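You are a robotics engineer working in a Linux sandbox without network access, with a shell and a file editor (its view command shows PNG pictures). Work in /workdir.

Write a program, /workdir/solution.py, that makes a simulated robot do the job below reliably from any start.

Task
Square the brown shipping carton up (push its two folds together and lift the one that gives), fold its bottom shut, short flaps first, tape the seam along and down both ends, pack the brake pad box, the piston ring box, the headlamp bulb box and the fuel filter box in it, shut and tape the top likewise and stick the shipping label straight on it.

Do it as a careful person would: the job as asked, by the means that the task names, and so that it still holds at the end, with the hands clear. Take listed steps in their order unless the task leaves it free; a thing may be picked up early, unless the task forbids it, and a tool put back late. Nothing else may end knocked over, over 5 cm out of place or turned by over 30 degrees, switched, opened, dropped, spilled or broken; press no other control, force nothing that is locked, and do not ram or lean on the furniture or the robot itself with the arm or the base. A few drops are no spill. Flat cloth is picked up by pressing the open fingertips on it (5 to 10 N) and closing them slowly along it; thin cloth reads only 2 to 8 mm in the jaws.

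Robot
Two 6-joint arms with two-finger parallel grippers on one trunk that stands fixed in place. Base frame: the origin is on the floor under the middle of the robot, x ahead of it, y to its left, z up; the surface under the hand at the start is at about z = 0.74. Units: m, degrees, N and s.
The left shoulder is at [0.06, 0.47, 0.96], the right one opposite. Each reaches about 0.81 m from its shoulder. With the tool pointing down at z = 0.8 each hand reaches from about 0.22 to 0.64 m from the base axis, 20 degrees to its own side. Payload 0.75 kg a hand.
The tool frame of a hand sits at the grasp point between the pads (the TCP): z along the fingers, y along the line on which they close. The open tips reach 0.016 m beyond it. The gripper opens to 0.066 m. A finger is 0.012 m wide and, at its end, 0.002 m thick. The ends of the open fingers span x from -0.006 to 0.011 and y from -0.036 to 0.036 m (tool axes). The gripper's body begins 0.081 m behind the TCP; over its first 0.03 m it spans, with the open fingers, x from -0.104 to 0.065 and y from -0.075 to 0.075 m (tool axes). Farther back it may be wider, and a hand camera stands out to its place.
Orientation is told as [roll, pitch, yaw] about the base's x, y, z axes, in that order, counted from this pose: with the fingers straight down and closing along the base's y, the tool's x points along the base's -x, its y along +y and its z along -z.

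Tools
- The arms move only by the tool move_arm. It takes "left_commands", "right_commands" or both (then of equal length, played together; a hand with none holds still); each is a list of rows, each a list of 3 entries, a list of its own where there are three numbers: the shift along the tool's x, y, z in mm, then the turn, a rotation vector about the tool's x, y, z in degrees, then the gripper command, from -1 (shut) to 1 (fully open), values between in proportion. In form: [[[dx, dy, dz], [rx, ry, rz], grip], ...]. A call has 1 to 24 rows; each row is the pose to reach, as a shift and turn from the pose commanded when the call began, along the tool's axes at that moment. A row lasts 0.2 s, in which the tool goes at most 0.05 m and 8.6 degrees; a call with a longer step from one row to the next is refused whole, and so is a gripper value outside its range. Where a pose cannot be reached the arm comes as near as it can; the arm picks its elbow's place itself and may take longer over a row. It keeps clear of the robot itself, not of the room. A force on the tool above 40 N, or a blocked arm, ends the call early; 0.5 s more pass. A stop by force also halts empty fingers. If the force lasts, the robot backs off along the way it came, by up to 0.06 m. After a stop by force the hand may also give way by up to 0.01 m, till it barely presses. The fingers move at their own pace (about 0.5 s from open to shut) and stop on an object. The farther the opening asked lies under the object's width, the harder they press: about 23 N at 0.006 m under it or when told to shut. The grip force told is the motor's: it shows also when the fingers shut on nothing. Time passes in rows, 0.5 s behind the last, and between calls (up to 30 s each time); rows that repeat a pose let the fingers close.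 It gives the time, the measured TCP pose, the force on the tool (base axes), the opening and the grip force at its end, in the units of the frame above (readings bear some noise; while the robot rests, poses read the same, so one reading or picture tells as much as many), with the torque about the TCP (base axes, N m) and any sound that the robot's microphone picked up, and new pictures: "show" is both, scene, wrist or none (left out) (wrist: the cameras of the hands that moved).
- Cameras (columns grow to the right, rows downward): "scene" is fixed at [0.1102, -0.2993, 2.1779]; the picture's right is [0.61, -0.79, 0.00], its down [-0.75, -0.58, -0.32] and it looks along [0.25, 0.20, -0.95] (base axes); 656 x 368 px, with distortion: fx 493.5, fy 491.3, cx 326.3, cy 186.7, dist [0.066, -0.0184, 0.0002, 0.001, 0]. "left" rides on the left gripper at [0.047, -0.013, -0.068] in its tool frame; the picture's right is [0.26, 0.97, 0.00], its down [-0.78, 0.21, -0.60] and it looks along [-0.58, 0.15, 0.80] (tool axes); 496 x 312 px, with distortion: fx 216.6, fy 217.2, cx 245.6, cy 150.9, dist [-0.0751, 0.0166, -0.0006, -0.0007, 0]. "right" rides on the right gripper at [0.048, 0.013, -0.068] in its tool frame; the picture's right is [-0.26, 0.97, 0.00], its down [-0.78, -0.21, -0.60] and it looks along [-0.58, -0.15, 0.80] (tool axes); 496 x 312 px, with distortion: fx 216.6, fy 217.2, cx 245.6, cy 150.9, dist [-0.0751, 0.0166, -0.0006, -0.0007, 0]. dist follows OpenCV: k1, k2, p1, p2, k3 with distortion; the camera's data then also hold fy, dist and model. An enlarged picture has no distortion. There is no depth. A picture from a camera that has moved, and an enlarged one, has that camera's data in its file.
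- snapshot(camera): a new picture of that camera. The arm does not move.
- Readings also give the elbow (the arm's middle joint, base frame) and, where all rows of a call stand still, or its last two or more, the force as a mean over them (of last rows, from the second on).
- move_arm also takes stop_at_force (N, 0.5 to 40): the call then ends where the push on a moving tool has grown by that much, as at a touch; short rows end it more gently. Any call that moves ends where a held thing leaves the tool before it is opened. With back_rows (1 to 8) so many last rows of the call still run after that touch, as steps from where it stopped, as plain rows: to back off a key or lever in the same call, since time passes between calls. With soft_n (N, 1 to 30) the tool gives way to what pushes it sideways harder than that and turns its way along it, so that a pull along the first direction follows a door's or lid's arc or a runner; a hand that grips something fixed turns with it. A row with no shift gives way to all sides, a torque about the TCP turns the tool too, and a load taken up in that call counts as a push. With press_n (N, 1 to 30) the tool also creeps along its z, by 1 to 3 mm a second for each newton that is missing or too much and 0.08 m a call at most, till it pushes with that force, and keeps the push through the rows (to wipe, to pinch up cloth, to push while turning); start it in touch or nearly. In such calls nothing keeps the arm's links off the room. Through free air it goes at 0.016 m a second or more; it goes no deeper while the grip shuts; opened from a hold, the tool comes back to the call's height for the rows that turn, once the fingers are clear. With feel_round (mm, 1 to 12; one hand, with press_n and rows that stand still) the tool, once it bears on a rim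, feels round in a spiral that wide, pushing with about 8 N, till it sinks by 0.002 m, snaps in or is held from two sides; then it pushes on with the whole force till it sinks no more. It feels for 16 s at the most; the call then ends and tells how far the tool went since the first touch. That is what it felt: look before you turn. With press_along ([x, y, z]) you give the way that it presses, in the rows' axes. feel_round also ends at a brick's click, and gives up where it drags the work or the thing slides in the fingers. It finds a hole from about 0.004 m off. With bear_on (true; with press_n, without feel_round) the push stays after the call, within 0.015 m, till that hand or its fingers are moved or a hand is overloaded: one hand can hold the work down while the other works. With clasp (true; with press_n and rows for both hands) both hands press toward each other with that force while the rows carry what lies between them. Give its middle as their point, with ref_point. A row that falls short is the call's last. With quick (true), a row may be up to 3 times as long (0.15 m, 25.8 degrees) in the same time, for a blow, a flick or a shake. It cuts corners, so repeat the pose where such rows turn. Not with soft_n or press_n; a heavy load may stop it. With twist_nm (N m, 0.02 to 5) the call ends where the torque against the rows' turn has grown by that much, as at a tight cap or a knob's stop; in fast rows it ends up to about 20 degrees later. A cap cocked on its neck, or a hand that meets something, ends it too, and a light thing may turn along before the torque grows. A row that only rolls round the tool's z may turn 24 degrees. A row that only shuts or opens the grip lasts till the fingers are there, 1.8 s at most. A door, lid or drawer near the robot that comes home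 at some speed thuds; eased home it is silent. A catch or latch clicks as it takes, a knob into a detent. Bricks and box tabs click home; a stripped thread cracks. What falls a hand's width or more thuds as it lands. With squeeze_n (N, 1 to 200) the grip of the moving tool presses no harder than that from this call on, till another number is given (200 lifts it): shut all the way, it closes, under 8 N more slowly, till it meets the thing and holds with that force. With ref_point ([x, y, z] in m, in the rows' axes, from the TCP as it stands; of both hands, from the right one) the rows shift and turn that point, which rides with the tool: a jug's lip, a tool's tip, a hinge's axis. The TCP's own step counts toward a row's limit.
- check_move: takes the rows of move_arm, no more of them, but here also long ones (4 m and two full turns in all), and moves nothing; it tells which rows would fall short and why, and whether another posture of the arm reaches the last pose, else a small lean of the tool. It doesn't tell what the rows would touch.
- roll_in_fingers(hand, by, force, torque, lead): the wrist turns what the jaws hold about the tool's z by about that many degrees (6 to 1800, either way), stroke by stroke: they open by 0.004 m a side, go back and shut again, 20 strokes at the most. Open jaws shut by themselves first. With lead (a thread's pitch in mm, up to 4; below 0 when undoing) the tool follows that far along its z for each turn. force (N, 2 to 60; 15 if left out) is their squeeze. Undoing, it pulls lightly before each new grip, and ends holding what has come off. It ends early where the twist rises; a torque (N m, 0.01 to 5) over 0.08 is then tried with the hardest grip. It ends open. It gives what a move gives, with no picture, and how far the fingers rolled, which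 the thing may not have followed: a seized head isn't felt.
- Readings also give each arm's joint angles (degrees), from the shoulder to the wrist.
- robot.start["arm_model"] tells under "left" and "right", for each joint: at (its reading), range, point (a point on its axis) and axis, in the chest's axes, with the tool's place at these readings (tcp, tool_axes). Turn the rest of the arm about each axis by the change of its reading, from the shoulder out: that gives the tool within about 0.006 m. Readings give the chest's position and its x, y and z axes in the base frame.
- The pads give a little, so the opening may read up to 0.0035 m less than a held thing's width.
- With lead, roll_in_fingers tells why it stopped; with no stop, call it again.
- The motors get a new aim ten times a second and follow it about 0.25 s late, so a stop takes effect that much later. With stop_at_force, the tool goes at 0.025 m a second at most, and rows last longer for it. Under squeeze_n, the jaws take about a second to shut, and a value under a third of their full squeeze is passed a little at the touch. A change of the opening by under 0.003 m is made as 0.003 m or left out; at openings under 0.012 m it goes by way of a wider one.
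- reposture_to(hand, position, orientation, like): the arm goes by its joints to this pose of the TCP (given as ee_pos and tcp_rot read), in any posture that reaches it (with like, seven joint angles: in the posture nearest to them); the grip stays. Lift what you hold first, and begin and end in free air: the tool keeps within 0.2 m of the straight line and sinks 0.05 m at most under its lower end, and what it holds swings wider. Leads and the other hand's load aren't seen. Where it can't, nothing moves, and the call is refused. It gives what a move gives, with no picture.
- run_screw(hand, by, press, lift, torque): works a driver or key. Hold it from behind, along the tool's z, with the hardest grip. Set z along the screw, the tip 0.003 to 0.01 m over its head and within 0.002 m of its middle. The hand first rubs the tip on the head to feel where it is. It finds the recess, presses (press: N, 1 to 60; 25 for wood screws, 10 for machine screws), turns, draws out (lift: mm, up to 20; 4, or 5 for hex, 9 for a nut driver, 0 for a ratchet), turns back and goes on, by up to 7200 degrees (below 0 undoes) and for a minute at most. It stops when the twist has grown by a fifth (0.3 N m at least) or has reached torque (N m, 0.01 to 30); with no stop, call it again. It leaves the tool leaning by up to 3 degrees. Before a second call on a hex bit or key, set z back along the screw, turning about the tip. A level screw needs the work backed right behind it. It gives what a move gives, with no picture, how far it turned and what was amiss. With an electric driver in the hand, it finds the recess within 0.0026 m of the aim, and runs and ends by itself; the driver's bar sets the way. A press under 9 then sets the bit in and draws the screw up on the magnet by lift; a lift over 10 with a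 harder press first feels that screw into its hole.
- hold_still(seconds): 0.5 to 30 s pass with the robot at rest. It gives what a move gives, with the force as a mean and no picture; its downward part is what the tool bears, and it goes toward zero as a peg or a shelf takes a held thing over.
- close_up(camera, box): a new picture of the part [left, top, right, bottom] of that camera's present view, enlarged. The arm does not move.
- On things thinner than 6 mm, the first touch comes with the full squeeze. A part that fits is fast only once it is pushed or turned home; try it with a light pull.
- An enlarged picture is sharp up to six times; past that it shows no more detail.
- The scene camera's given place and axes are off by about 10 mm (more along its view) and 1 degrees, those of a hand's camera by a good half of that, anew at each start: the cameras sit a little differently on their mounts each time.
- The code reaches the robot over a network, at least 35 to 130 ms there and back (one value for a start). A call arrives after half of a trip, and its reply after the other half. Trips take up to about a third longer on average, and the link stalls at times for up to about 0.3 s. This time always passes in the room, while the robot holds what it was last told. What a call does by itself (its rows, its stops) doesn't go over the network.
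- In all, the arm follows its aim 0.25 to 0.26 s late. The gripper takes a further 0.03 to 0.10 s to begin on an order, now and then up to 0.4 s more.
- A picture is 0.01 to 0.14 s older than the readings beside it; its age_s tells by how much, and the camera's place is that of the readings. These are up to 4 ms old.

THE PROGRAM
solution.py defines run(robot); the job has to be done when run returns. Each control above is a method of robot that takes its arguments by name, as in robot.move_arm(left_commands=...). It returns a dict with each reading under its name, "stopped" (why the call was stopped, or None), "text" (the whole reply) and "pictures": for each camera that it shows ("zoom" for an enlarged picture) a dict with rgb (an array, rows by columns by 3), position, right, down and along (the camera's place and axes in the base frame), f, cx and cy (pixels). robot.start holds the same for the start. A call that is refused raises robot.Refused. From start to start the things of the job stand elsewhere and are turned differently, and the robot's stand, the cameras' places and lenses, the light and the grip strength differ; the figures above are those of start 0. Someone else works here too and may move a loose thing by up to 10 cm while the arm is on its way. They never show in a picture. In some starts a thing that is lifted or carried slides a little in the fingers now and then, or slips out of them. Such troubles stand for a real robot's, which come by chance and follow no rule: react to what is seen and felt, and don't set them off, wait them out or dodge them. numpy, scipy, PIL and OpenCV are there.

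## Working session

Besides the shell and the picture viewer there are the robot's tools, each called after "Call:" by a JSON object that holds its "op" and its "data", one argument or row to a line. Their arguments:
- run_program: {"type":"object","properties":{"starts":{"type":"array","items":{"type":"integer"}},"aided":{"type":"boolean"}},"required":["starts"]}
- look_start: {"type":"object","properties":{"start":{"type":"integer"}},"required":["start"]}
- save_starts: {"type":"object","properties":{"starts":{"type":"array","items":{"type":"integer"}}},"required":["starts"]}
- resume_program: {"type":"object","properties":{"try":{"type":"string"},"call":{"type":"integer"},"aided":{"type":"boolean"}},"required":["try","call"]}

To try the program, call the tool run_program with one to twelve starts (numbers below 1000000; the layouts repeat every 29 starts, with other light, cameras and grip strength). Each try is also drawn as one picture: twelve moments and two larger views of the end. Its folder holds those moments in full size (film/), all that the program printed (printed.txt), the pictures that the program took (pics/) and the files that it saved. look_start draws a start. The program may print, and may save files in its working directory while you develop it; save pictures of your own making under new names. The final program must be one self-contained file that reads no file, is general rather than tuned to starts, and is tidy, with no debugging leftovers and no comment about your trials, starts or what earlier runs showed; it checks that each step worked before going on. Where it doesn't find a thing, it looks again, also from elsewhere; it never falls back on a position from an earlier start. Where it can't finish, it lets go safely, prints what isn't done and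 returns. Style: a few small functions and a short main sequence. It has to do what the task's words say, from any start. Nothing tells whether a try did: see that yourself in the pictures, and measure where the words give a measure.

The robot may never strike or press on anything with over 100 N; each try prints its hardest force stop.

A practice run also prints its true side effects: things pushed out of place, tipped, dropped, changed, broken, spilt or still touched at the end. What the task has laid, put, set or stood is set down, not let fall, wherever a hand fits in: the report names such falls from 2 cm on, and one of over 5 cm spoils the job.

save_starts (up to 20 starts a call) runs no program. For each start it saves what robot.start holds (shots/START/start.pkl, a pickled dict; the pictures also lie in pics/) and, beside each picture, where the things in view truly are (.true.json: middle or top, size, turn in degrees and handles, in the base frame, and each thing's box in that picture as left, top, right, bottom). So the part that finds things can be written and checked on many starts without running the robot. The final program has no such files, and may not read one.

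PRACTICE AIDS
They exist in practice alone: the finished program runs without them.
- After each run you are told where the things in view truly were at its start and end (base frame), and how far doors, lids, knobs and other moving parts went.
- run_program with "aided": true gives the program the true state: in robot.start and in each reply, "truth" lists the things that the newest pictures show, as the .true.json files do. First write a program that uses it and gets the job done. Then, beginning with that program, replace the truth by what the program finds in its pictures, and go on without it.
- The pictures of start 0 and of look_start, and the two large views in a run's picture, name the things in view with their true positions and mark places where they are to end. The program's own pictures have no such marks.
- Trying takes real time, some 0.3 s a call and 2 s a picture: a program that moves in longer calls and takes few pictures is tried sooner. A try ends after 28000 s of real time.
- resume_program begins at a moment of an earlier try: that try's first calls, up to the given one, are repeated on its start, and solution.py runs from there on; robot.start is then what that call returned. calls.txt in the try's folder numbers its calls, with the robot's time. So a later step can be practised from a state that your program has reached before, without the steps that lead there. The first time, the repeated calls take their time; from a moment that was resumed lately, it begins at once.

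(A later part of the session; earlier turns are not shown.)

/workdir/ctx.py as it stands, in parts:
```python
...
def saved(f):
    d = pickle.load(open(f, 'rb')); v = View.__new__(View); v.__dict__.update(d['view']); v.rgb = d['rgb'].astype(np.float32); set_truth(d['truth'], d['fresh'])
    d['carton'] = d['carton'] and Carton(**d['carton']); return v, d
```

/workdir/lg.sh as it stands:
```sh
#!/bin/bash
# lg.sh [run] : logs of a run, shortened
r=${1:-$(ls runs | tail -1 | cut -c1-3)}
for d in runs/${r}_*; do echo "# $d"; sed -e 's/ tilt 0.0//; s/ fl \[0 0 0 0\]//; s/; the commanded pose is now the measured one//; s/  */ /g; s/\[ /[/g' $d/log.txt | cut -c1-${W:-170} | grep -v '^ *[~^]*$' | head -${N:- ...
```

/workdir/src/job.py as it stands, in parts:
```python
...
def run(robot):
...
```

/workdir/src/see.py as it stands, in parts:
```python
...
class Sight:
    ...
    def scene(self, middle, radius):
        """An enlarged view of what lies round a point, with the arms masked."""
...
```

Call:
{"op": "run_program", "data": {
  "starts": [15,8,23,13,27,5],
  "aided": true
}}

```text
start 15: the program ran to its end; ended at 23 s after 11 calls; force stops 0; side effects: none; picture: runs/136_start15/film.png
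truly, at the start (base frame, m): brake pad box middle [0.449, -0.461, 0.764], turned -91.0 degrees; brown shipping carton inside top [0.301, -0.066, 0.828], turned -87.0 degrees; piston ring box middle [0.349, -0.467, 0.76], turned -84.0 degrees; headlamp bulb box middle [0.458, -0.611, 0.769], turned -86.0 degrees; fuel filter box middle [0.358, -0.617, 0.768], turned -89.0 degrees; shipping label middle [0.468, 0.368, 0.824], turned -87.0 degrees; brown shipping carton left bottom flap middle [0.254, -0.033, 0.749], turned to 0.0 degrees (shut 90.0, open 0.0); brown shipping carton left wall middle [0.344, -0.029, 0.749], turned to 2.0 degrees (shut 90.0, open 0.0); brown shipping carton front bottom flap middle [0.252, -0.069, 0.742], turned to 0.0 degrees (shut 90.0, open 0.0); brown shipping carton left top flap middle [0.434, -0.025, 0.749], turned to 0.0 degrees (shut 90.0, open 0.0); brown shipping carton front top flap middle [0.439, -0.06, 0.742], turned to 0.0 degrees (shut 90.0, open 0.0); brown shipping carton back bottom flap middle [0.26, -0.238, 0.752], turned to 0.0 degrees (shut 90.0, open 0.0); brown shipping carton back wall middle [0.354, -0.234, 0.752], turned to 178.0 degrees (shut 90.0, open 0.0); brown shipping carton back top flap middle [0.447, -0.229, 0.752], turned to 0.0 degrees (shut 90.0, open 0.0); red tape gun middle [0.415, 0.218, 0.778], turned 3.0 degrees; spares board middle [0.404, -0.549, 0.75], turned -177.0 degrees
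truly, at the end (base frame, m): brake pad box middle [0.449, -0.461, 0.764], turned -91.0 degrees; brown shipping carton inside top [0.301, -0.066, 0.828], turned -87.0 degrees; piston ring box middle [0.349, -0.467, 0.76], turned -84.0 degrees; headlamp bulb box middle [0.458, -0.611, 0.769], turned -86.0 degrees; fuel filter box middle [0.358, -0.617, 0.768], turned -89.0 degrees; shipping label middle [0.468, 0.368, 0.824], turned -87.0 degrees; brown shipping carton back wall middle [0.354, -0.234, 0.752], turned to 178.0 degrees (shut 90.0, open 0.0); brown shipping carton back top flap middle [0.447, -0.229, 0.752], turned to 0.0 degrees (shut 90.0, open 0.0); brown shipping carton front top flap middle [0.439, -0.06, 0.742], turned to 0.0 degrees (shut 90.0, open 0.0); brown shipping carton left wall middle [0.344, -0.029, 0.749], turned to 2.0 degrees (shut 90.0, open 0.0); brown shipping carton left top flap middle [0.434, -0.025, 0.749], turned to 0.0 degrees (shut 90.0, open 0.0); brown shipping carton right top flap middle [0.445, -0.265, 0.745], turned to -0.0 degrees (shut 90.0, open 0.0); brown shipping carton right wall middle [0.355, -0.269, 0.745], turned to 2.0 degrees (shut 90.0, open 0.0); brown shipping carton back bottom flap middle [0.26, -0.238, 0.752], turned to 0.0 degrees (shut 90.0, open 0.0); brown shipping carton front bottom flap middle [0.252, -0.069, 0.742], turned to 0.0 degrees (shut 90.0, open 0.0); brown shipping carton left bottom flap middle [0.254, -0.033, 0.749], turned to 0.0 degrees (shut 90.0, open 0.0)
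truly, parts that move: brown shipping carton left bottom flap turns from 90 (shut) to 0 (open) degrees: 0 at the start, 0 to 0 on the way, 0 at the end; brown shipping carton left wall turns from 90 (shut) to 0 (open) degrees: 2 at the start, 2 to 2 on the way, 2 at the end; brown shipping carton front bottom flap turns from 90 (shut) to 0 (open) degrees: 0 at the start, 0 to 0 on the way, 0 at the end; brown shipping carton left top flap turns from 90 (shut) to 0 (open) degrees: 0 at the start, 0 to 0 on the way, 0 at the end; brown shipping carton front top flap turns from 90 (shut) to 0 (open) degrees: 0 at the start, 0 to 0 on the way, 0 at the end; brown shipping carton back bottom flap turns from 90 (shut) to 0 (open) degrees: 0 at the start, 0 to 0 on the way, 0 at the end; brown shipping carton back wall turns from 90 (shut) to 0 (open) degrees: 178 at the start, 178 to 178 on the way, 178 at the end; brown shipping carton back top flap turns from 90 (shut) to 0 (open) degrees: 0 at the start, 0 to 0 on the way, 0 at the end

start 8: the program ran to its end; ended at 1130 s after 642 calls; force stops 0; side effects: none; picture: runs/136_start8/film.png
truly, at the start (base frame, m): brake pad box middle [0.626, -0.402, 0.764], turned -176.0 degrees; brown shipping carton inside top [0.43, 0.08, 0.828], turned -91.0 degrees; piston ring box middle [0.613, -0.303, 0.76], turned -169.0 degrees; headlamp bulb box middle [0.477, -0.422, 0.769], turned -171.0 degrees; fuel filter box middle [0.464, -0.323, 0.768], turned -174.0 degrees; shipping label middle [0.588, 0.519, 0.824], turned -91.0 degrees; brown shipping carton left bottom flap middle [0.385, 0.116, 0.749], turned to 0.0 degrees (shut 90.0, open 0.0); brown shipping carton front bottom flap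 middle [0.381, 0.081, 0.742], turned to 0.0 degrees (shut 90.0, open 0.0); brown shipping carton back bottom flap middle [0.379, -0.089, 0.752], turned to 0.0 degrees (shut 90.0, open 0.0); brown shipping carton left wall middle [0.475, 0.115, 0.749], turned to 2.0 degrees (shut 90.0, open 0.0); brown shipping carton back wall middle [0.472, -0.09, 0.752], turned to 178.0 degrees (shut 90.0, open 0.0); brown shipping carton left top flap middle [0.565, 0.113, 0.749], turned to 0.0 degrees (shut 90.0, open 0.0); brown shipping carton front top flap middle [0.569, 0.078, 0.742], turned to 0.0 degrees (shut 90.0, open 0.0); brown shipping carton back top flap middle [0.566, -0.092, 0.752], turned to 0.0 degrees (shut 90.0, open 0.0); red tape gun middle [0.524, 0.373, 0.778], turned -1.0 degrees; spares board middle [0.535, -0.364, 0.75], turned 98.0 degrees
truly, at the end (base frame, m): brown shipping carton middle [0.343, 0.114, 0.876], turned -130.0 degrees; brake pad box middle [0.626, -0.402, 0.764], turned -176.0 degrees; brown shipping carton inside top [0.41, 0.059, 0.921], turned -130.0 degrees; piston ring box middle [0.613, -0.303, 0.76], turned -169.0 degrees; shipping label middle [0.588, 0.519, 0.824], turned -91.0 degrees; red tape gun middle [0.534, 0.372, 0.778], turned -2.0 degrees; tape board middle [0.527, 0.438, 0.75], turned -91.0 degrees; brown shipping carton left wall middle [0.486, 0.15, 0.876], turned to 87.8 degrees (shut 90.0, open 0.0); brown shipping carton left bottom flap middle [0.457, 0.118, 0.922], turned to 91.3 degrees (shut 90.0, open 0.0); brown shipping carton left top flap middle [0.486, 0.15, 0.787], turned to -0.0 degrees (shut 90.0, open 0.0); label feeder middle [0.614, 0.519, 0.786], turned -91.0 degrees; brown shipping carton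 front bottom flap middle [0.376, 0.087, 0.927], turned to 90.2 degrees (shut 90.0, open 0.0); brown shipping carton front top flap middle [0.343, 0.114, 0.783], turned to 0.3 degrees (shut 90.0, open 0.0); brown shipping carton back bottom flap middle [0.439, 0.026, 0.927], turned to 90.3 degrees (shut 90.0, open 0.0); brown shipping carton back wall middle [0.473, -0.001, 0.876], turned to 92.2 degrees (shut 90.0, open 0.0); brown shipping carton right bottom flap middle [0.359, -0.005, 0.923], turned to 90.6 degrees (shut 90.0, open 0.0)
truly, parts that move: brown shipping carton left bottom flap turns from 90 (shut) to 0 (open) degrees: 0 at the start, 0 to 154.6 on the way, 91.3 at the end; brown shipping carton front bottom flap turns from 90 (shut) to 0 (open) degrees: 0 at the start, -44.9 to 90.4 on the way, 90.2 at the end; brown shipping carton back bottom flap turns from 90 (shut) to 0 (open) degrees: 0 at the start, -46.4 to 90.3 on the way, 90.3 at the end; brown shipping carton left wall turns from 90 (shut) to 0 (open) degrees: 2 at the start, 2 to 133 on the way, 87.8 at the end; brown shipping carton back wall turns from 90 (shut) to 0 (open) degrees: 178 at the start, 47 to 178 on the way, 92.2 at the end; brown shipping carton left top flap turns from 90 (shut) to 0 (open) degrees: 0 at the start, 0 to 0 on the way, -0 at the end; brown shipping carton front top flap turns from 90 (shut) to 0 (open) degrees: 0 at the start, -1.1 to 3.8 on the way, 0.3 at the end; brown shipping carton back top flap turns from 90 (shut) to 0 (open) degrees: 0 at the start, -1.8 to 3 on the way, 0.7 at the end

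start 23: the program ran to its end; ended at 1004 s after 545 calls; force stops 1, the hardest at 44 N; side effects: none; picture: runs/136_start23/film.png
truly, at the start (base frame, m): brake pad box middle [0.351, -0.218, 0.764], turned -3.0 degrees; brown shipping carton inside top [0.329, 0.138, 0.828], turned -69.0 degrees; piston ring box middle [0.352, -0.318, 0.76], turned 4.0 degrees; headlamp bulb box middle [0.501, -0.216, 0.769], turned 2.0 degrees; fuel filter box middle [0.502, -0.316, 0.768], turned -1.0 degrees; shipping label middle [0.493, 0.557, 0.824], turned -90.0 degrees; brown shipping carton back bottom flap middle [0.344, -0.039, 0.752], turned to 0.0 degrees (shut 90.0, open 0.0); brown shipping carton left bottom flap middle [0.275, 0.155, 0.749], turned to 0.0 degrees (shut 90.0, open 0.0); brown shipping carton left wall middle [0.359, 0.186, 0.749], turned to 2.0 degrees (shut 90.0, open 0.0); brown shipping carton front bottom flap middle [0.283, 0.12, 0.742], turned to 0.0 degrees (shut 90.0, open 0.0); brown shipping carton back wall middle [0.431, -0.005, 0.752], turned to 178.0 degrees (shut 90.0, open 0.0); brown shipping carton left top flap middle [0.443, 0.218, 0.749], turned to 0.0 degrees (shut 90.0, open 0.0); brown shipping carton front top flap middle [0.459, 0.187, 0.742], turned to 0.0 degrees (shut 90.0, open 0.0); spares board middle [0.436, -0.267, 0.75], turned -89.0 degrees; brown shipping carton back top flap middle [0.519, 0.028, 0.752], turned to 0.0 degrees (shut 90.0, open 0.0); red tape gun middle [0.433, 0.41, 0.778], turned 0.0 degrees
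truly, at the end (base frame, m): brown shipping carton middle [0.307, 0.109, 0.876], turned -135.0 degrees; brake pad box middle [0.351, -0.218, 0.764], turned -3.0 degrees; brown shipping carton inside top [0.368, 0.047, 0.921], turned -135.0 degrees; piston ring box middle [0.352, -0.318, 0.76], turned 4.0 degrees; headlamp bulb box middle [0.501, -0.216, 0.769], turned 2.0 degrees; fuel filter box middle [0.502, -0.316, 0.768], turned -1.0 degrees; shipping label middle [0.493, 0.557, 0.824], turned -90.0 degrees; brown shipping carton front bottom flap middle [0.338, 0.078, 0.927], turned to 90.1 degrees (shut 90.0, open 0.0); brown shipping carton left bottom flap middle [0.421, 0.101, 0.922], turned to 91.7 degrees (shut 90.0, open 0.0); brown shipping carton right bottom flap middle [0.311, -0.012, 0.922], turned to 91.3 degrees (shut 90.0, open 0.0); brown shipping carton back bottom flap middle [0.394, 0.012, 0.927], turned to 90.3 degrees (shut 90.0, open 0.0); brown shipping carton left wall middle [0.453, 0.13, 0.876], turned to 87.7 degrees (shut 90.0, open 0.0)
truly, parts that move: brown shipping carton back bottom flap turns from 90 (shut) to 0 (open) degrees: 0 at the start, -43.7 to 90.3 on the way, 90.3 at the end; brown shipping carton left bottom flap turns from 90 (shut) to 0 (open) degrees: 0 at the start, 0 to 153.9 on the way, 91.7 at the end; brown shipping carton left wall turns from 90 (shut) to 0 (open) degrees: 2 at the start, 2 to 133 on the way, 87.7 at the end; brown shipping carton front bottom flap turns from 90 (shut) to 0 (open) degrees: 0 at the start, -46.6 to 90.4 on the way, 90.1 at the end; brown shipping carton back wall turns from 90 (shut) to 0 (open) degrees: 178 at the start, 47 to 178 on the way, 92.3 at the end; brown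 shipping carton left top flap turns from 90 (shut) to 0 (open) degrees: 0 at the start, 0 to 0.3 on the way, 0.2 at the end; brown shipping carton front top flap turns from 90 (shut) to 0 (open) degrees: 0 at the start, -2 to 2.8 on the way, 0.8 at the end; brown shipping carton back top flap turns from 90 (shut) to 0 (open) degrees: 0 at the start, -1.6 to 2.7 on the way, 0.3 at the end

start 13: the program ran to its end; ended at 462 s after 213 calls; force stops 5, the hardest at 48 N; side effects: none; picture: runs/136_start13/film.png
truly, at the start (base frame, m): brake pad box middle [0.389, -0.589, 0.764], turned 86.0 degrees; brown shipping carton inside top [0.358, -0.017, 0.828], turned -90.0 degrees; piston ring box middle [0.489, -0.589, 0.76], turned 93.0 degrees; headlamp bulb box middle [0.39, -0.439, 0.769], turned 91.0 degrees; fuel filter box middle [0.49, -0.439, 0.768], turned 88.0 degrees; shipping label middle [0.499, 0.373, 0.824], turned -90.0 degrees; brown shipping carton left bottom flap middle [0.313, 0.018, 0.749], turned to 0.0 degrees (shut 90.0, open 0.0); brown shipping carton left wall middle [0.403, 0.018, 0.749], turned to 2.0 degrees (shut 90.0, open 0.0); brown shipping carton front bottom flap middle [0.309, -0.017, 0.742], turned to 0.0 degrees (shut 90.0, open 0.0); brown shipping carton left top flap middle [0.493, 0.018, 0.749], turned to 0.0 degrees (shut 90.0, open 0.0); brown shipping carton front top flap middle [0.497, -0.017, 0.742], turned to 0.0 degrees (shut 90.0, open 0.0); brown shipping carton back bottom flap middle [0.309, -0.187, 0.752], turned to 0.0 degrees (shut 90.0, open 0.0); brown shipping carton back wall middle [0.403, -0.187, 0.752], turned to 178.0 degrees (shut 90.0, open 0.0); spares board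 middle [0.44, -0.504, 0.75], turned 0.0 degrees; red tape gun middle [0.438, 0.226, 0.778], turned 0.0 degrees; brown shipping carton right wall middle [0.403, -0.222, 0.745], turned to 2.0 degrees (shut 90.0, open 0.0)
truly, at the end (base frame, m): brown shipping carton middle [0.279, -0.09, 0.876], turned -149.0 degrees; brake pad box middle [0.389, -0.589, 0.764], turned 86.0 degrees; brown shipping carton inside top [0.324, -0.165, 0.921], turned -149.0 degrees; piston ring box middle [0.489, -0.589, 0.76], turned 93.0 degrees; headlamp bulb box middle [0.39, -0.439, 0.769], turned 91.0 degrees; fuel filter box middle [0.49, -0.439, 0.768], turned 88.0 degrees; shipping label middle [0.499, 0.373, 0.824], turned -90.0 degrees; brown shipping carton back bottom flap middle [0.365, -0.26, 0.967], turned to -22.1 degrees (shut 90.0, open 0.0); brown shipping carton right bottom flap middle [0.241, -0.217, 0.953], turned to 46.0 degrees (shut 90.0, open 0.0); brown shipping carton back wall middle [0.356, -0.246, 0.876], turned to 95.0 degrees (shut 90.0, open 0.0); brown shipping carton front bottom flap middle [0.27, -0.075, 0.967], turned to -24.2 degrees (shut 90.0, open 0.0); brown shipping carton left bottom flap middle [0.394, -0.119, 0.954], turned to 44.6 degrees (shut 90.0, open 0.0); brown shipping carton right wall middle [0.213, -0.231, 0.876], turned to 85.0 degrees (shut 90.0, open 0.0); brown shipping carton back top flap middle [0.356, -0.246, 0.783], turned to 0.5 degrees (shut 90.0, open 0.0); spares board middle [0.44, -0.504, 0.75], turned 0.0 degrees; brown shipping carton left wall middle [0.422, -0.105, 0.876], turned to 85.0 degrees (shut 90.0, open 0.0)
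truly, parts that move: brown shipping carton left bottom flap turns from 90 (shut) to 0 (open) degrees: 0 at the start, -17.5 to 77.3 on the way, 44.6 at the end; brown shipping carton left wall turns from 90 (shut) to 0 (open) degrees: 2 at the start, 2 to 135 on the way, 85 at the end; brown shipping carton front bottom flap turns from 90 (shut) to 0 (open) degrees: 0 at the start, -46.2 to 0.1 on the way, -24.2 at the end; brown shipping carton left top flap turns from 90 (shut) to 0 (open) degrees: 0 at the start, 0 to 0 on the way, -0 at the end; brown shipping carton front top flap turns from 90 (shut) to 0 (open) degrees: 0 at the start, -0.4 to 1.4 on the way, 0.4 at the end; brown shipping carton back bottom flap turns from 90 (shut) to 0 (open) degrees: 0 at the start, -41.8 to 0 on the way, -22.1 at the end; brown shipping carton back wall turns from 90 (shut) to 0 (open) degrees: 178 at the start, 45 to 178 on the way, 95 at the end; brown shipping carton right wall turns from 90 (shut) to 0 (open) degrees: 2 at the start, 2 to 99.7 on the way, 85 at the end

start 27: the program ran to its end; ended at 660 s after 305 calls; force stops 1, the hardest at 40 N; side effects: none; picture: runs/136_start27/film.png
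truly, at the start (base frame, m): brake pad box middle [0.511, -0.202, 0.764], turned -38.0 degrees; brown shipping carton inside top [0.438, 0.194, 0.828], turned -90.0 degrees; piston ring box middle [0.455, -0.285, 0.76], turned -31.0 degrees; headlamp bulb box middle [0.635, -0.287, 0.769], turned -33.0 degrees; fuel filter box middle [0.578, -0.37, 0.768], turned -36.0 degrees; shipping label middle [0.605, 0.572, 0.824], turned -90.0 degrees; brown shipping carton left bottom flap middle [0.392, 0.23, 0.749], turned to 0.0 degrees (shut 90.0, open 0.0); brown shipping carton front bottom flap middle [0.388, 0.195, 0.742], turned to 0.0 degrees (shut 90.0, open 0.0); brown shipping carton left wall middle [0.482, 0.229, 0.749], turned to 2.0 degrees (shut 90.0, open 0.0); brown shipping carton back bottom flap middle [0.387, 0.025, 0.752], turned to 0.0 degrees (shut 90.0, open 0.0); brown shipping carton back wall middle [0.481, 0.024, 0.752], turned to 178.0 degrees (shut 90.0, open 0.0); brown shipping carton left top flap middle [0.572, 0.229, 0.749], turned to 0.0 degrees (shut 90.0, open 0.0); brown shipping carton front top flap middle [0.576, 0.194, 0.742], turned to 0.0 degrees (shut 90.0, open 0.0); orange work t-shirt middle [0.582, -0.693, 0.788], its own corners (two of the hem, then the upper outer ends) [[0.582, -0.564, 0.754], [0.607, -0.701, 0.746], [0.46, -0.59, 0.745], [0.647, -0.614, 0.745]], the middle of its top edge [0.553, -0.822, 0.749], 13% lying open; laundry basket middle [0.565, -0.695, 0.782], turned -90.0 degrees; brown shipping carton back top flap middle [0.575, 0.024, 0.752], turned to 0.0 degrees (shut 90.0, open 0.0)
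truly, at the end (base frame, m): brown shipping carton middle [0.572, 0.216, 0.742], turned -92.0 degrees; brake pad box middle [0.508, -0.208, 0.764], turned -37.0 degrees; brown shipping carton inside top [0.528, 0.217, 0.828], turned -92.0 degrees; piston ring box middle [0.453, -0.292, 0.76], turned -30.0 degrees; headlamp bulb box middle [0.634, -0.29, 0.769], turned -32.0 degrees; fuel filter box middle [0.579, -0.374, 0.768], turned -35.0 degrees; shipping label middle [0.605, 0.574, 0.824], turned -91.0 degrees; red tape gun middle [0.543, 0.428, 0.778], turned 0.0 degrees; brown shipping carton left wall middle [0.574, 0.26, 0.782], turned to 25.7 degrees (shut 90.0, open 0.0); brown shipping carton back bottom flap middle [0.473, 0.066, 0.819], turned to 0.9 degrees (shut 90.0, open 0.0); brown shipping carton left bottom flap middle [0.484, 0.263, 0.781], turned to 1.1 degrees (shut 90.0, open 0.0); brown shipping carton left top flap middle [0.664, 0.257, 0.782], turned to 0.1 degrees (shut 90.0, open 0.0); brown shipping carton right bottom flap middle [0.476, 0.022, 0.779], turned to 0.4 degrees (shut 90.0, open 0.0); tape board middle [0.544, 0.493, 0.75], turned -91.0 degrees; brown shipping carton back wall middle [0.567, 0.063, 0.819], turned to 154.3 degrees (shut 90.0, open 0.0); brown shipping carton front bottom flap middle [0.479, 0.219, 0.742], turned to 0.2 degrees (shut 90.0, open 0.0)
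truly, parts that move: brown shipping carton left bottom flap turns from 90 (shut) to 0 (open) degrees: 0 at the start, 0 to 4 on the way, 1.1 at the end; brown shipping carton front bottom flap turns from 90 (shut) to 0 (open) degrees: 0 at the start, 0 to 0.4 on the way, 0.2 at the end; brown shipping carton left wall turns from 90 (shut) to 0 (open) degrees: 2 at the start, 2 to 85.1 on the way, 25.7 at the end; brown shipping carton back bottom flap turns from 90 (shut) to 0 (open) degrees: 0 at the start, 0 to 8.8 on the way, 0.9 at the end; brown shipping carton back wall turns from 90 (shut) to 0 (open) degrees: 178 at the start, 94.9 to 178 on the way, 154.3 at the end; brown shipping carton left top flap turns from 90 (shut) to 0 (open) degrees: 0 at the start, 0 to 0.1 on the way, 0.1 at the end; brown shipping carton front top flap turns from 90 (shut) to 0 (open) degrees: 0 at the start, 0 to 0.2 on the way, 0.2 at the end; brown shipping carton back top flap turns from 90 (shut) to 0 (open) degrees: 0 at the start, 0 to 0.3 on the way, 0.3 at the end

start 5: the program ran to its end; ended at 1150 s after 704 calls; force stops 0; side effects: none; picture: runs/136_start5/film.png
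truly, at the start (base frame, m): brake pad box middle [0.373, -0.493, 0.764], turned 89.0 degrees; brown shipping carton inside top [0.421, 0.065, 0.828], turned -85.0 degrees; piston ring box middle [0.473, -0.488, 0.76], turned 96.0 degrees; headlamp bulb box middle [0.365, -0.343, 0.769], turned 94.0 degrees; fuel filter box middle [0.465, -0.338, 0.768], turned 91.0 degrees; shipping label middle [0.499, 0.465, 0.824], turned -87.0 degrees; brown shipping carton left bottom flap middle [0.373, 0.096, 0.749], turned to 0.0 degrees (shut 90.0, open 0.0); brown shipping carton front bottom flap middle [0.372, 0.061, 0.742], turned to 0.0 degrees (shut 90.0, open 0.0); brown shipping carton right bottom flap middle [0.393, -0.143, 0.745], turned to -0.0 degrees (shut 90.0, open 0.0); brown shipping carton back bottom flap middle [0.386, -0.109, 0.752], turned to 0.0 degrees (shut 90.0, open 0.0); brown shipping carton left wall middle [0.463, 0.103, 0.749], turned to 2.0 degrees (shut 90.0, open 0.0); brown shipping carton right wall middle [0.482, -0.136, 0.745], turned to 2.0 degrees (shut 90.0, open 0.0); brown shipping carton back wall middle [0.48, -0.101, 0.752], turned to 178.0 degrees (shut 90.0, open 0.0); brown shipping carton left top flap middle [0.552, 0.111, 0.749], turned to 0.0 degrees (shut 90.0, open 0.0); spares board middle [0.418, -0.406, 0.75], turned 3.0 degrees; red tape gun middle [0.445, 0.315, 0.778], turned 3.0 degrees
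truly, at the end (base frame, m): brown shipping carton middle [0.312, 0.113, 0.876], turned -135.0 degrees; brake pad box middle [0.373, -0.493, 0.764], turned 89.0 degrees; brown shipping carton inside top [0.373, 0.052, 0.921], turned -135.0 degrees; piston ring box middle [0.473, -0.488, 0.76], turned 96.0 degrees; headlamp bulb box middle [0.365, -0.343, 0.769], turned 94.0 degrees; fuel filter box middle [0.465, -0.338, 0.768], turned 91.0 degrees; shipping label middle [0.499, 0.465, 0.824], turned -87.0 degrees; brown shipping carton left bottom flap middle [0.425, 0.107, 0.923], turned to 90.3 degrees (shut 90.0, open 0.0); brown shipping carton left wall middle [0.457, 0.136, 0.876], turned to 87.7 degrees (shut 90.0, open 0.0); brown shipping carton front bottom flap middle [0.342, 0.083, 0.927], turned to 90.0 degrees (shut 90.0, open 0.0); red tape gun middle [0.449, 0.317, 0.778], turned 3.0 degrees; tape board middle [0.443, 0.38, 0.75], turned -87.0 degrees; brown shipping carton left top flap middle [0.457, 0.136, 0.787], turned to 0.1 degrees (shut 90.0, open 0.0); brown shipping carton back bottom flap middle [0.399, 0.017, 0.927], turned to 90.3 degrees (shut 90.0, open 0.0); brown shipping carton front top flap middle [0.311, 0.113, 0.783], turned to -0.2 degrees (shut 90.0, open 0.0); label feeder middle [0.525, 0.466, 0.786], turned -87.0 degrees
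truly, parts that move: brown shipping carton left bottom flap turns from 90 (shut) to 0 (open) degrees: 0 at the start, 0 to 151.6 on the way, 90.3 at the end; brown shipping carton front bottom flap turns from 90 (shut) to 0 (open) degrees: 0 at the start, -42.2 to 90.3 on the way, 90 at the end; brown shipping carton right bottom flap turns from 90 (shut) to 0 (open) degrees: -0 at the start, -6.1 to 149.5 on the way, 90.1 at the end; brown shipping carton back bottom flap turns from 90 (shut) to 0 (open) degrees: 0 at the start, -46.5 to 90.3 on the way, 90.3 at the end; brown shipping carton left wall turns from 90 (shut) to 0 (open) degrees: 2 at the start, 2 to 134.7 on the way, 87.7 at the end; brown shipping carton right wall turns from 90 (shut) to 0 (open) degrees: 2 at the start, 2 to 134.7 on the way, 87.7 at the end; brown shipping carton back wall turns from 90 (shut) to 0 (open) degrees: 178 at the start, 45.3 to 178 on the way, 92.3 at the end; brown shipping carton left top flap turns from 90 (shut) to 0 (open) degrees: 0 at the start, 0 to 0.1 on the way, 0.1 at the end
```

```bash
cd /workdir && W=150 N=60 ./lg.sh 136
```

```text
# runs/136_start13
== 0 survey 0 t=0
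 3 (0.413,-0.090) az 89 sh 2 lying m 15 !! TRUE (0.403,-0.102) az 90 sh 2 lying fl [0 0 0 0] 
 5 (0.413,-0.092) az 88 sh 2 lying m 17 !! TRUE (0.403,-0.102) az 90 sh 2 lying fl [0 0 0 0] 
 33 (0.413,-0.092) az 88 sh 2 lying m 16 !! TRUE (0.403,-0.102) az 90 sh 2 lying fl [0 0 0 0] 
 58 (0.413,-0.092) az 88 sh 2 lying m 16 !! TRUE (0.403,-0.102) az 90 sh 2 lying fl [0 0 0 0] 
 61 tape gun [341 208] 1 m 24 err [-3 -1 0] 1
 63 spares board [436 -502] 90 m 29 err [-4 2 -1] 0
 offsets [0.3 -0.6 0.5 -1.3 1.4 -1.1] [0.3 0. -0. -0.4 1. -0.1]
== 1 square_up 63 t=154
 65 (0.399,-0.102) az 90 sh 2 lying m 32 stale 
 67 (0.399,-0.102) az 90 sh 2 lying m 31 stale 
 90 (0.408,-0.112) az 88 sh 89 lying fl [0 1 -5 0] m 41 
 wrist (0.406,-0.113) az 88 sh 89 lying fl [0 1 -1 1] !! TRUE (0.412,-0.112) az 88 sh 90 lying
== 2 stand_up 95 t=235
 98 (0.408,-0.112) az 88 sh 89 lying fl [0 1 -4 1] m 45 
 116 (0.344,-0.023) az 44 sh 76 fl [0 -2 -2 -1] m 34 
== 3 spread 116 t=271
 118 (0.345,-0.023) az 44 sh 76 fl [0 -2 -2 -1] m 36 
 140 (0.347,-0.029) az 39 sh 92 fl [0 -1 -23 -24] m 48 
== 4 fold_short_flaps 140 t=324
 142 (0.347,-0.029) az 38 sh 92 fl [0 -1 -24 -24] m 50 
 NOTE 156 stopped in row 2 (left hand): the held thing left the tool
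Trouble in trying to fold the short flaps: stopped in row 2 (left hand): the held thing left the tool
 162 (0.352,-0.117) az 37 sh 79 fl [21 -6 -23 -23] m 44 
 NOTE 181 stopped in row 2 (right hand): the force on the tool passed its limit at 40 N (the readings are from after the stop)
 NOTE 182 stopped in row 13 (right hand): the force on the tool passed its limit at 40 N (the readings are from after the stop)
Trouble in trying to fold the short flaps: stopped in row 13 (right hand): the force on the tool passed its limit at 40 N (the readings are from after
 188 (0.298,-0.162) az 38 sh 70 fl [27 -6 -23 -25] m 43 
 NOTE 204 stopped in row 2 (right hand): the force on the tool passed its limit at 42 N (the readings are from after the stop)
 NOTE 206 stopped in row 2 (right hand): the force on the tool passed its limit at 48 N (the readings are from after the stop)
 NOTE 207 stopped in row 16 (right hand): the force on the tool passed its limit at 40 N (the readings are from after the stop)
Trouble in trying to fold the short flaps: stopped in row 16 (right hand): the force on the tool passed its limit at 40 N (the readings are from after
 213 (0.316,-0.167) az 31 sh 85 fl [49 48 -24 -25] m 40 
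y", line 1230, in fold_short_flaps
 job.until(lambda: min(job.look(loose=(NEAR, FAR)).flaps[:2]) > 85, lambda: bend_in(job), 'fold the short flaps')
 File "solution.py", line 932, in until
 raise Trouble(f'could not {what}')
<run_path>.Trouble: could not fold the short flaps
== end call 213 t 457.5
# runs/136_start15
== 0 survey 0 t=0
 11 carton NOT FOUND [7, 3, 3]
0.33, 0.02))))
 File "solution.py", line 1789, in first_found
 try: f = _first(what, least, each())
 File "solution.py", line 857, in first_found
 raise Trouble(f'the {what} was not found')
<run_path>.Trouble: the carton was not found
== end call 11 t 22.9
# runs/136_start23
== 0 survey 0 t=0
 4 (0.401,0.076) az 111 sh 2 lying m 20 stale 
 6 (0.401,0.076) az 111 sh 2 lying m 25 stale 
 29 (0.401,0.076) az 111 sh 2 lying m 25 [-0.8 1.8 -0.1] 
 58 (0.401,0.076) az 111 sh 2 lying m 26 [-0.3 2. -0. ] 
 61 tape gun [348 384] 1 m 26 err [9 -8 0] 0
 63 spares board [434 -273] 180 m 22 err [-2 -6 -1] -1
 offsets [1.5 -0.3 -0.2 -1. -2.2 -0.4] [-0.7 -0.1 0.3 -1.6 1.7 -0.4]
== 1 square_up 63 t=159
 65 (0.406,0.066) az 110 sh 2 lying m 33 stale 
 74 (0.403,0.070) az 110 sh 2 lying m 33 !! TRUE (0.398,0.078) az 111 sh 2 lying fl [0 0 0 0] 
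Trouble in trying to square the carton up: the folds did not give
 95 (0.405,0.078) az 110 sh 2 lying m 32 !! TRUE (0.400,0.086) az 111 sh 2 lying fl [0 0 0 0] 
 NOTE 109 left hand out of reach, approached as far as the arm can: row 9 (row 9: the arm can't take that pose from this posture; short by 0.004 m and
 116 (0.407,0.071) az 107 sh 10 lying m 44 !! TRUE (0.403,0.078) az 108 sh 11 lying fl [0 0 0 0] 
 NOTE 131 stopped in row 5 (left hand): the force on the tool passed its limit at 44 N (the readings are from after the stop)
 143 (0.411,0.061) az 103 sh 78 lying fl [0 0 0 4] m 37 !! TRUE (0.411,0.059) az 105 sh 84 lying fl [0 1 0 0] 
 wrist (0.414,0.051) az 104 sh 83 lying fl [0 0 0 4] !! TRUE (0.411,0.059) az 104 sh 84 lying fl [0 1 0 0]
== 2 stand_up 148 t=353
 151 (0.413,0.049) az 104 sh 87 lying fl [2 3 -1 8] m 31 !! TRUE (0.411,0.059) az 105 sh 84 lying fl [0 1 0 0] 
 165 (0.370,0.076) az 58 sh 74 fl [0 1 -1 -12] m 31 !! TRUE (0.366,0.083) az 59 sh 74 fl [0 1 -1 0] 
== 3 spread 165 t=386
 167 (0.370,0.076) az 58 sh 74 fl [0 0 -2 -1] m 33 !! TRUE (0.366,0.083) az 59 sh 74 fl [0 1 -1 0] 
 186 (0.378,0.058) az 46 sh 93 fl [0 0 -23 -27] m 48 !! TRUE (0.375,0.066) az 48 sh 92 fl [-1 1 -23 -24] 
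== 4 fold_short_flaps 186 t=438
 188 (0.378,0.058) az 46 sh 93 fl [1 0 -23 -27] m 49 !! TRUE (0.375,0.066) az 48 sh 92 fl [-1 1 -23 -24] 
 214 (0.372,0.057) az 47 sh 88 fl [97 102 -23 -27] m 49 !! TRUE (0.370,0.065) az 48 sh 88 fl [99 98 -23 -24] 
== 5 shut_and_tape 214 t=488
 216 (0.372,0.057) az 47 sh 88 fl [97 102 -22 -27] m 50 !! TRUE (0.370,0.065) az 48 sh 88 fl [99 98 -23 -24] 
 218 (0.372,0.057) az 47 sh 88 fl [97 102 -23 -27] m 49 !! TRUE (0.370,0.065) az 48 sh 88 fl [99 98 -23 -24] 
 220 (0.373,0.057) az 47 sh 88 fl [97 102 -22 -27] m 50 !! TRUE (0.370,0.065) az 48 sh 88 fl [99 98 -23 -24] 
 250 (0.375,0.057) az 45 sh 88 fl [90 90 93 88] m 11 !! TRUE (0.372,0.064) az 46 sh 88 fl [91 94 90 90] 
 262 (0.373,0.058) az 46 sh 88 fl [89 90 93 84] m 11 !! TRUE (0.371,0.066) az 47 sh 88 fl [91 94 90 90] 
 264 tape gun [348 384] 0 m 24 err [9 -8 0] 0
 269 tape gun [346 386] -0 m 18 err [7 -6 0] -1
 273 tape gun [346 387] 0 m 15 err [7 -5 0] -1
 held [5 6 -15] ASIDE-16 f5 [7 6 -21] f3 [4 10 -16] ASIDE-16 f5 [3 10 -11] f3
 389 (0.376,0.055) az 45 sh 88 fl [90 90 57 42] m 31 !! TRUE (0.375,0.062) az 46 sh 88 fl [90 92 90 90] 
 392 (0.377,0.055) az 46 sh 88 fl [90 90 57 42] m 32 !! TRUE (0.375,0.062) az 46 sh 88 fl [90 92 90 90] 
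 414 carton NOT FOUND [5]
Trouble in trying to fold the long flaps: the carton was not found
 420 (0.375,0.051) az 45 sh 88 fl [89 90 57 42] m 32 !! TRUE (0.374,0.058) az 46 sh 88 fl [91 92 90 90] 
 438 carton NOT FOUND [4]
Trouble in trying to fold the long flaps: the carton was not found
 444 (0.374,0.047) az 45 sh 88 fl [90 90 57 41] m 35 !! TRUE (0.372,0.055) az 46 sh 88 fl [91 92 90 90] 
 461 carton NOT FOUND [4]
Trouble in trying to fold the long flaps: the carton was not found
Trouble in trying to shut and tape the carton: could not fold the long flaps
 469 (0.373,0.047) az 45 sh 88 fl [90 89 57 41] m 34 !! TRUE (0.372,0.054) az 46 sh 88 fl [91 92 90 90] 
 472 (0.373,0.047) az 45 sh 88 fl [90 89 57 41] m 30 !! TRUE (0.372,0.054) az 46 sh 88 fl [91 92 90 90] 
 491 carton NOT FOUND [4]
Trouble in trying to fold the long flaps: the carton was not found
 497 (0.372,0.047) az 45 sh 88 fl [90 90 57 41] m 33 !! TRUE (0.371,0.054) az 46 sh 88 fl [91 92 90 90] 
 514 carton NOT FOUND [4]
Trouble in trying to fold the long flaps: the carton was not found
 520 (0.373,0.044) az 44 sh 85 fl [91 90 57 41] m 32 !! TRUE (0.368,0.049) az 45 sh 88 fl [91 92 90 90] 
 537 carton NOT FOUND [5]
Trouble in trying to fold the long flaps: the carton was not found
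Trouble in trying to shut and tape the carton: could not fold the long flaps
 545 (0.368,0.038) az 44 sh 88 fl [90 90 57 41] m 34 !! TRUE (0.366,0.045) az 45 sh 88 fl [91 92 90 90] 
# runs/136_start27
== 0 survey 0 t=0
 3 (0.451,0.102) az 90 sh 2 lying m 24 !! TRUE (0.482,0.109) az 90 sh 2 lying fl [0 0 0 0] 
 5 (0.451,0.102) az 90 sh 2 lying m 26 !! TRUE (0.482,0.109) az 90 sh 2 lying fl [0 0 0 0] 
 29 (0.451,0.102) az 90 sh 2 lying m 26 !! TRUE (0.481,0.109) az 89 sh 2 lying fl [0 0 0 0] 
 52 (0.451,0.102) az 90 sh 2 lying m 26 !! TRUE (0.482,0.109) az 90 sh 2 lying fl [0 0 0 0] 
 55 tape gun [451 400] -1 m 27 err [1 -8 0] -1
 57 spares board [550 -301] 145 m 34 err [-3 -9 -1] -1
 offsets [1.2 -0.1 -0. -0.4 -1. -3.5] [-0.3 0.1 0. -2. 3. 0.1]
== 1 square_up 57 t=144
 59 (0.481,0.102) az 89 sh 2 lying m 37 !! TRUE (0.481,0.109) az 89 sh 2 lying fl [0 0 0 0] 
 68 (0.481,0.103) az 89 sh 2 lying m 37 !! TRUE (0.481,0.111) az 90 sh 2 lying fl [0 0 0 0] 
Trouble in trying to square the carton up: no room for a finger beside a fold
 90 (0.478,0.089) az 89 sh 2 lying m 35 !! TRUE (0.479,0.097) az 89 sh 2 lying fl [0 0 0 0] 
Trouble in trying to square the carton up: no room for a finger beside a fold
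 111 (0.478,0.095) az 89 sh 2 lying m 37 !! TRUE (0.479,0.103) az 90 sh 2 lying fl [0 0 0 0] 
Trouble in trying to square the carton up: no room for a finger beside a fold
 132 (0.478,0.102) az 89 sh 2 lying m 37 !! TRUE (0.479,0.110) az 90 sh 2 lying fl [0 0 0 0] 
Trouble in trying to square the carton up: no room for a finger beside a fold
 153 (0.476,0.085) az 89 sh 2 lying m 35 !! TRUE (0.477,0.093) az 90 sh 2 lying fl [0 0 0 0] 
Trouble in trying to square the carton up: no room for a finger beside a fold
 174 (0.476,0.092) az 89 sh 2 lying m 36 !! TRUE (0.477,0.100) az 90 sh 2 lying fl [0 0 0 0] 
 195 (0.511,0.132) az 88 sh 26 lying fl [2 0 0 0] m 37 !! TRUE (0.512,0.139) az 89 sh 26 lying fl [0 1 0 0] 
 wrist (0.510,0.132) az 88 sh 25 lying fl [2 0 -1 0] !! TRUE (0.512,0.139) az 89 sh 26 lying fl [0 1 1 0]
 223 (0.512,0.096) az 81 sh 23 lying fl [3 1 -5 0] m 38 !! TRUE (0.513,0.105) az 82 sh 22 lying fl [0 1 1 0] 
 wrist (0.511,0.097) az 81 sh 21 lying fl [3 1 -2 0] !! TRUE (0.514,0.105) az 82 sh 22 lying fl [0 1 1 0]
 NOTE 246 stopped in row 17 (right hand): the force on the tool passed its limit at 40 N (the readings are from after the stop)
 252 (0.569,0.134) az 88 sh 24 lying fl [2 0 -2 1] m 34 
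 wrist (0.568,0.131) az 87 sh 24 lying fl [2 1 -2 1] !! TRUE (0.570,0.139) az 88 sh 26 lying fl [0 1 1 0]
Trouble in trying to square the carton up: a fingertip slipped off its fold
 276 (0.569,0.135) az 88 sh 24 lying fl [2 -1 -3 1] m 33 
 wrist (0.567,0.131) az 87 sh 25 lying fl [2 1 -3 2] !! TRUE (0.570,0.139) az 88 sh 26 lying fl [0 1 1 0]
Trouble in trying to square the carton up: a fingertip slipped off its fold
 300 (0.569,0.135) az 88 sh 23 lying fl [2 0 -3 1] m 32 
 wrist (0.567,0.131) az 87 sh 25 lying fl [2 0 -3 1] !! TRUE (0.570,0.139) az 88 sh 26 lying fl [0 1 1 0]
e 1119, in square_up
 job.until(lambda: is_square(job), lambda: squeeze_open(job, next(gaps), next(rises)), 'square the carton up', tries=10)
 File "solution.py", line 932, in until
 raise Trouble(f'could not {what}')
<run_path>.Trouble: could not square the carton up
== end call 305 t 657.3
# runs/136_start5
== 0 survey 0 t=0
 3 (0.469,-0.027) az 95 sh 2 lying m 26 !! TRUE (0.473,-0.016) az 95 sh 2 lying fl [0 0 0 0] 
 5 (0.469,-0.027) az 95 sh 2 lying m 32 !! TRUE (0.473,-0.016) az 95 sh 2 lying fl [0 0 0 0] 
 33 (0.469,-0.027) az 95 sh 2 lying m 32 !! TRUE (0.473,-0.016) az 95 sh 2 lying fl [0 0 0 0] 
 62 (0.469,-0.027) az 96 sh 2 lying m 32 !! TRUE (0.473,-0.016) az 95 sh 2 lying fl [0 0 0 0] 
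 65 tape gun [357 295] 4 m 25 err [5 2 0] 0
 67 spares board [420 -403] 93 m 24 err [2 3 -1] 0
 offsets [1.1 0.1 -0. -3.9 -0.6 2.7] [0.1 -0.2 0.3 0.5 -1.9 0.3]
== 1 square_up 67 t=163
 69 (0.476,-0.015) az 95 sh 2 lying m 33 
 78 (0.474,-0.002) az 95 sh 2 lying m 35 
 100 (0.481,-0.015) az 93 sh 89 lying fl [0 0 0 1] m 73 
 wrist (0.480,-0.016) az 93 sh 88 lying fl [2 0 1 1] 
== 2 stand_up 105 t=252
 108 (0.481,-0.015) az 93 sh 89 lying fl [1 0 0 2] m 74 
 126 (0.370,0.071) az 52 sh 77 fl [1 0 -2 0] m 55 !! TRUE (0.366,0.066) az 52 sh 77 fl [1 0 -2 0] 
== 3 spread 126 t=291
 129 (0.370,0.071) az 52 sh 77 fl [1 0 -2 0] m 58 !! TRUE (0.366,0.066) az 52 sh 77 fl [1 0 -2 0] 
 153 (0.379,0.056) az 46 sh 91 fl [1 0 -24 -23] m 68 
== 4 fold_short_flaps 153 t=351
 155 (0.379,0.056) az 46 sh 91 fl [1 -1 -24 -22] m 68 
 182 (0.374,0.054) az 46 sh 88 fl [89 91 -24 -22] m 59 
== 5 shut_and_tape 182 t=404
 184 (0.374,0.053) az 46 sh 88 fl [89 91 -24 -22] m 59 
 186 (0.374,0.054) az 46 sh 88 fl [89 92 -24 -22] m 59 
 188 (0.374,0.053) az 46 sh 88 fl [89 91 -24 -22] m 59 
 217 (0.374,0.054) az 45 sh 87 m 18 
 228 (0.371,0.054) az 45 sh 88 m 28 
 233 tape gun [355 296] 3 m 4 19 err [3 3 0] 0
 237 tape gun [356 296] 3 m 18 err [4 3 0] 0
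 243 tape gun [356 297] 3 m 18 err [4 4 0] 0
 held [3 -6 -7] f5 [1 -4 -7] f5.5 [5 6 2] f5 [5 4 0] f5.5
 346 (0.374,0.053) az 45 sh 88 fl [90 90 55 93] m 34 !! TRUE (0.370,0.049) az 45 sh 88 
 350 (0.374,0.054) az 45 sh 88 fl [90 90 54 93] m 34 !! TRUE (0.370,0.049) az 45 sh 88 
 371 (0.375,0.053) az 45 sh 88 fl [90 90 94 90] m 12 
 381 (0.372,0.054) az 45 sh 89 fl [90 91 93 85] m 24 
 388 tape gun [359 297] 1 m 2 19 err [2 3 0] 0
 392 tape gun [359 297] 2 m 16 err [2 3 0] 0
 396 tape gun [360 297] 1 m 17 err [3 3 0] 0
 held [1 -6 -15] ASIDE-15 f5 [0 -7 -14] f3 [3 -1 -14] ASIDE-15 f5 [4 -4 -23] ASIDE+15 f7
 527 (0.375,0.053) az 45 sh 87 fl [90 90 55 94] m 30 !! TRUE (0.372,0.049) az 45 sh 88 
 531 (0.376,0.053) az 46 sh 88 fl [91 90 55 94] m 30 !! TRUE (0.372,0.049) az 45 sh 88 
 553 (0.376,0.052) az 46 sh 87 fl [91 90 93 90] m 9 
 563 (0.373,0.054) az 45 sh 88 fl [92 90 93 91] m 25 
 570 tape gun [362 293] 4 m 4 19 err [2 3 0] 0
 574 tape gun [363 292] 4 m 16 err [3 2 0] 0
 578 tape gun [364 294] 4 m 17 err [4 4 0] 0
 held [4 -6 -11] ASIDE-16 f5 [3 -5 -18] ASIDE-16 f7 [8 8 -4] f5 [8 6 -4] f5.5
 704 (0.374,0.054) az 45 sh 87 fl [91 89 55 95] m 36 !! TRUE (0.371,0.049) az 45 sh 88 
in run
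 try: step(job)
 File "solution.py", line 1458, in shut_and_tape
 job.until(lambda: is_sealed(job), lambda: seal(job), 'shut and tape the carton')
 File "solution.py", line 932, in until
 raise Trouble(f'could not {what}')
<run_path>.Trouble: could not shut and tape the carton
== end call 704 t 1143.5
# runs/136_start8
== 0 survey 0 t=0
 4 (0.478,-0.028) az 89 sh 2 lying m 22 stale 
 6 (0.478,-0.028) az 89 sh 2 lying m 29 stale 
 35 (0.478,-0.028) az 89 sh 2 lying m 29 !! TRUE (0.473,-0.005) az 89 sh 2 lying fl [0 0 0 0] 
 64 (0.478,-0.028) az 89 sh 2 lying m 30 !! TRUE (0.473,-0.005) az 89 sh 2 lying fl [0 0 0 0] 
 67 tape gun [432 359] 0 m 28 err [2 2 0] 1
 69 spares board [540 -360] 8 m 30 err [5 4 -1] 0
 offsets [-0.6 -0.6 0.5 0.5 0.1 1.4] [-0.1 -0.3 0.2 1.2 -1.6 5.1]
== 1 square_up 69 t=172
 71 (0.478,-0.003) az 89 sh 2 lying m 35 stale 
 73 (0.478,-0.003) az 89 sh 2 lying m 35 stale 
 96 (0.485,0.053) az 87 sh 78 lying fl [1 2 0 0] m 36 !! TRUE (0.481,0.040) az 87 sh 85 lying 
 wrist (0.482,0.043) az 87 sh 84 lying fl [1 1 0 0] 
== 2 stand_up 101 t=252
 104 (0.483,0.042) az 87 sh 85 lying fl [2 1 -1 3] m 39 
 121 (0.395,0.074) az 61 sh 73 fl [1 -1 0 0] m 38 
== 3 spread 121 t=288
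 123 (0.395,0.075) az 61 sh 73 fl [1 -1 -2 -3] m 40 
 145 (0.410,0.059) az 51 sh 89 fl [1 -1 -24 -26] m 55 
== 4 fold_short_flaps 145 t=340
 147 (0.411,0.059) az 51 sh 90 fl [1 -1 -24 -26] m 55 
 176 (0.407,0.058) az 52 sh 88 fl [98 105 -25 -25] m 55 stale 
== 5 shut_and_tape 176 t=397
 178 (0.407,0.057) az 52 sh 88 fl [97 105 -24 -26] m 57 stale 
 180 (0.407,0.057) az 52 sh 88 fl [97 105 -25 -25] m 57 stale 
 182 (0.408,0.057) az 52 sh 88 fl [97 105 -24 -26] m 57 stale 
 212 (0.408,0.059) az 50 sh 88 fl [90 90 92 90] m 19 
 225 (0.406,0.061) az 50 sh 91 fl [89 90 92 56] m 15 !! TRUE (0.402,0.057) az 50 sh 88 tilt 0.8 z 0.877 fl [91 92 90 90] 
Trouble in trying to fold the long flaps: a long flap is not down
 230 (0.410,0.058) az 51 sh 88 fl [90 94 55 55] m 51 
 248 (0.411,0.057) az 50 sh 88 m 21 
 260 (0.406,0.062) az 50 sh 90 fl [90 90 91 87] m 14 !! TRUE (0.403,0.057) az 50 sh 88 fl [91 92 90 90] 
 262 tape gun [433 359] -0 m 28 err [3 2 0] 0
 267 tape gun [430 360] -0 m 20 err [0 3 0] 0
 273 tape gun [430 361] -0 m 22 err [0 4 0] 0
 held [2 -1 0] f5 [1 -1 4] f7 [3 10 0] f5 [2 -1 -2] f5.5
 373 (0.410,0.057) az 51 sh 87 fl [90 90 54 45] m 48 !! TRUE (0.408,0.054) az 50 sh 88 
 376 (0.410,0.057) az 51 sh 88 fl [89 90 54 45] m 44 !! TRUE (0.408,0.054) az 50 sh 88 
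 399 (0.394,0.072) az 51 sh 88 m 11 !! TRUE (0.409,0.053) az 51 sh 88 
 416 (0.407,0.056) az 51 sh 87 fl [90 90 91 74] m 4 11 !! TRUE (0.403,0.055) az 50 sh 88 tilt 1.4 z 0.878 
Trouble in trying to fold the long flaps: a long flap is not down
 422 (0.409,0.059) az 51 sh 88 fl [90 90 54 45] m 44 !! TRUE (0.406,0.056) az 50 sh 88 
 439 (0.392,0.074) az 51 sh 88 m 11 !! TRUE (0.407,0.055) az 51 sh 88 
 455 (0.407,0.057) az 51 sh 87 fl [90 90 91 75] m 0 7 !! TRUE (0.402,0.057) az 51 sh 88 tilt 1.2 z 0.877 
Trouble in trying to fold the long flaps: a long flap is not down
 461 (0.408,0.060) az 51 sh 88 fl [90 90 54 45] m 44 !! TRUE (0.405,0.057) az 50 sh 88 
 479 (0.393,0.074) az 50 sh 88 m 11 !! TRUE (0.408,0.055) az 50 sh 88 
 492 (0.386,0.079) az 51 sh 87 fl [90 91 88 18] m 14 !! TRUE (0.401,0.057) az 50 sh 88 tilt 1.5 z 0.878 
Trouble in trying to fold the long flaps: a long flap is not down
Trouble in trying to shut and tape the carton: could not fold the long flaps
 499 (0.408,0.060) az 51 sh 87 fl [90 90 54 45] m 43 !! TRUE (0.406,0.057) az 51 sh 88 
 501 (0.408,0.060) az 51 sh 88 fl [90 90 54 45] m 44 !! TRUE (0.406,0.057) az 51 sh 88 
 520 (0.428,0.044) az 51 sh 88 fl [90 90 92 90] m 10 !! TRUE (0.407,0.056) az 51 sh 88 
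 531 (0.408,0.064) az 50 sh 90 fl [89 90 92 80] m 10 !! TRUE (0.405,0.058) az 51 sh 88 
 533 tape gun [440 355] 0 m 26 err [2 2 0] 0
 538 tape gun [438 356] 0 m 20 err [0 3 0] 0
 542 tape gun [438 356] 0 m 23 err [0 3 0] 0
 held [3 -3 -5] f5 [2 0 -4] f7 [4 4 -7] f5 [3 -1 -16] f5.5
 642 (0.410,0.059) az 51 sh 88 fl [90 90 54 45] m 43 !! TRUE (0.408,0.056) az 50 sh 88 
in run
```

```bash
cd /workdir && export OMP_NUM_THREADS=1 && python3 - <<'E'
exec(open('ctx.py').read())
ims=[];labs=[]
def add(run,pat,k=0):
    f=sorted(glob.glob(f'runs/{run}/{pat}'))[k]; v,d=saved(f); im=v.rgb.astype(np.uint8).copy(); im[cv2.Canny(v.covered*255,50,100)>0]=(255,0,255); ims.append(im); labs.append(run[4:]+' '+f.split('/')[-1])
for k in range(3): add('136_start15','*.pkl',k)
add('136_start8','022[45]*scene.pkl'); add('136_start8','037[23]*scene.pkl'); add('136_start23','038[89]*scene.pkl')
add('136_start27','006[78]*scene.pkl'); add('136_start27','019[45]*scene.pkl'); add('136_start27','025[12]*scene.pkl')
montage(ims,3,'v/a.png',(520,330),labs)
E
```

```text
(no output)
```

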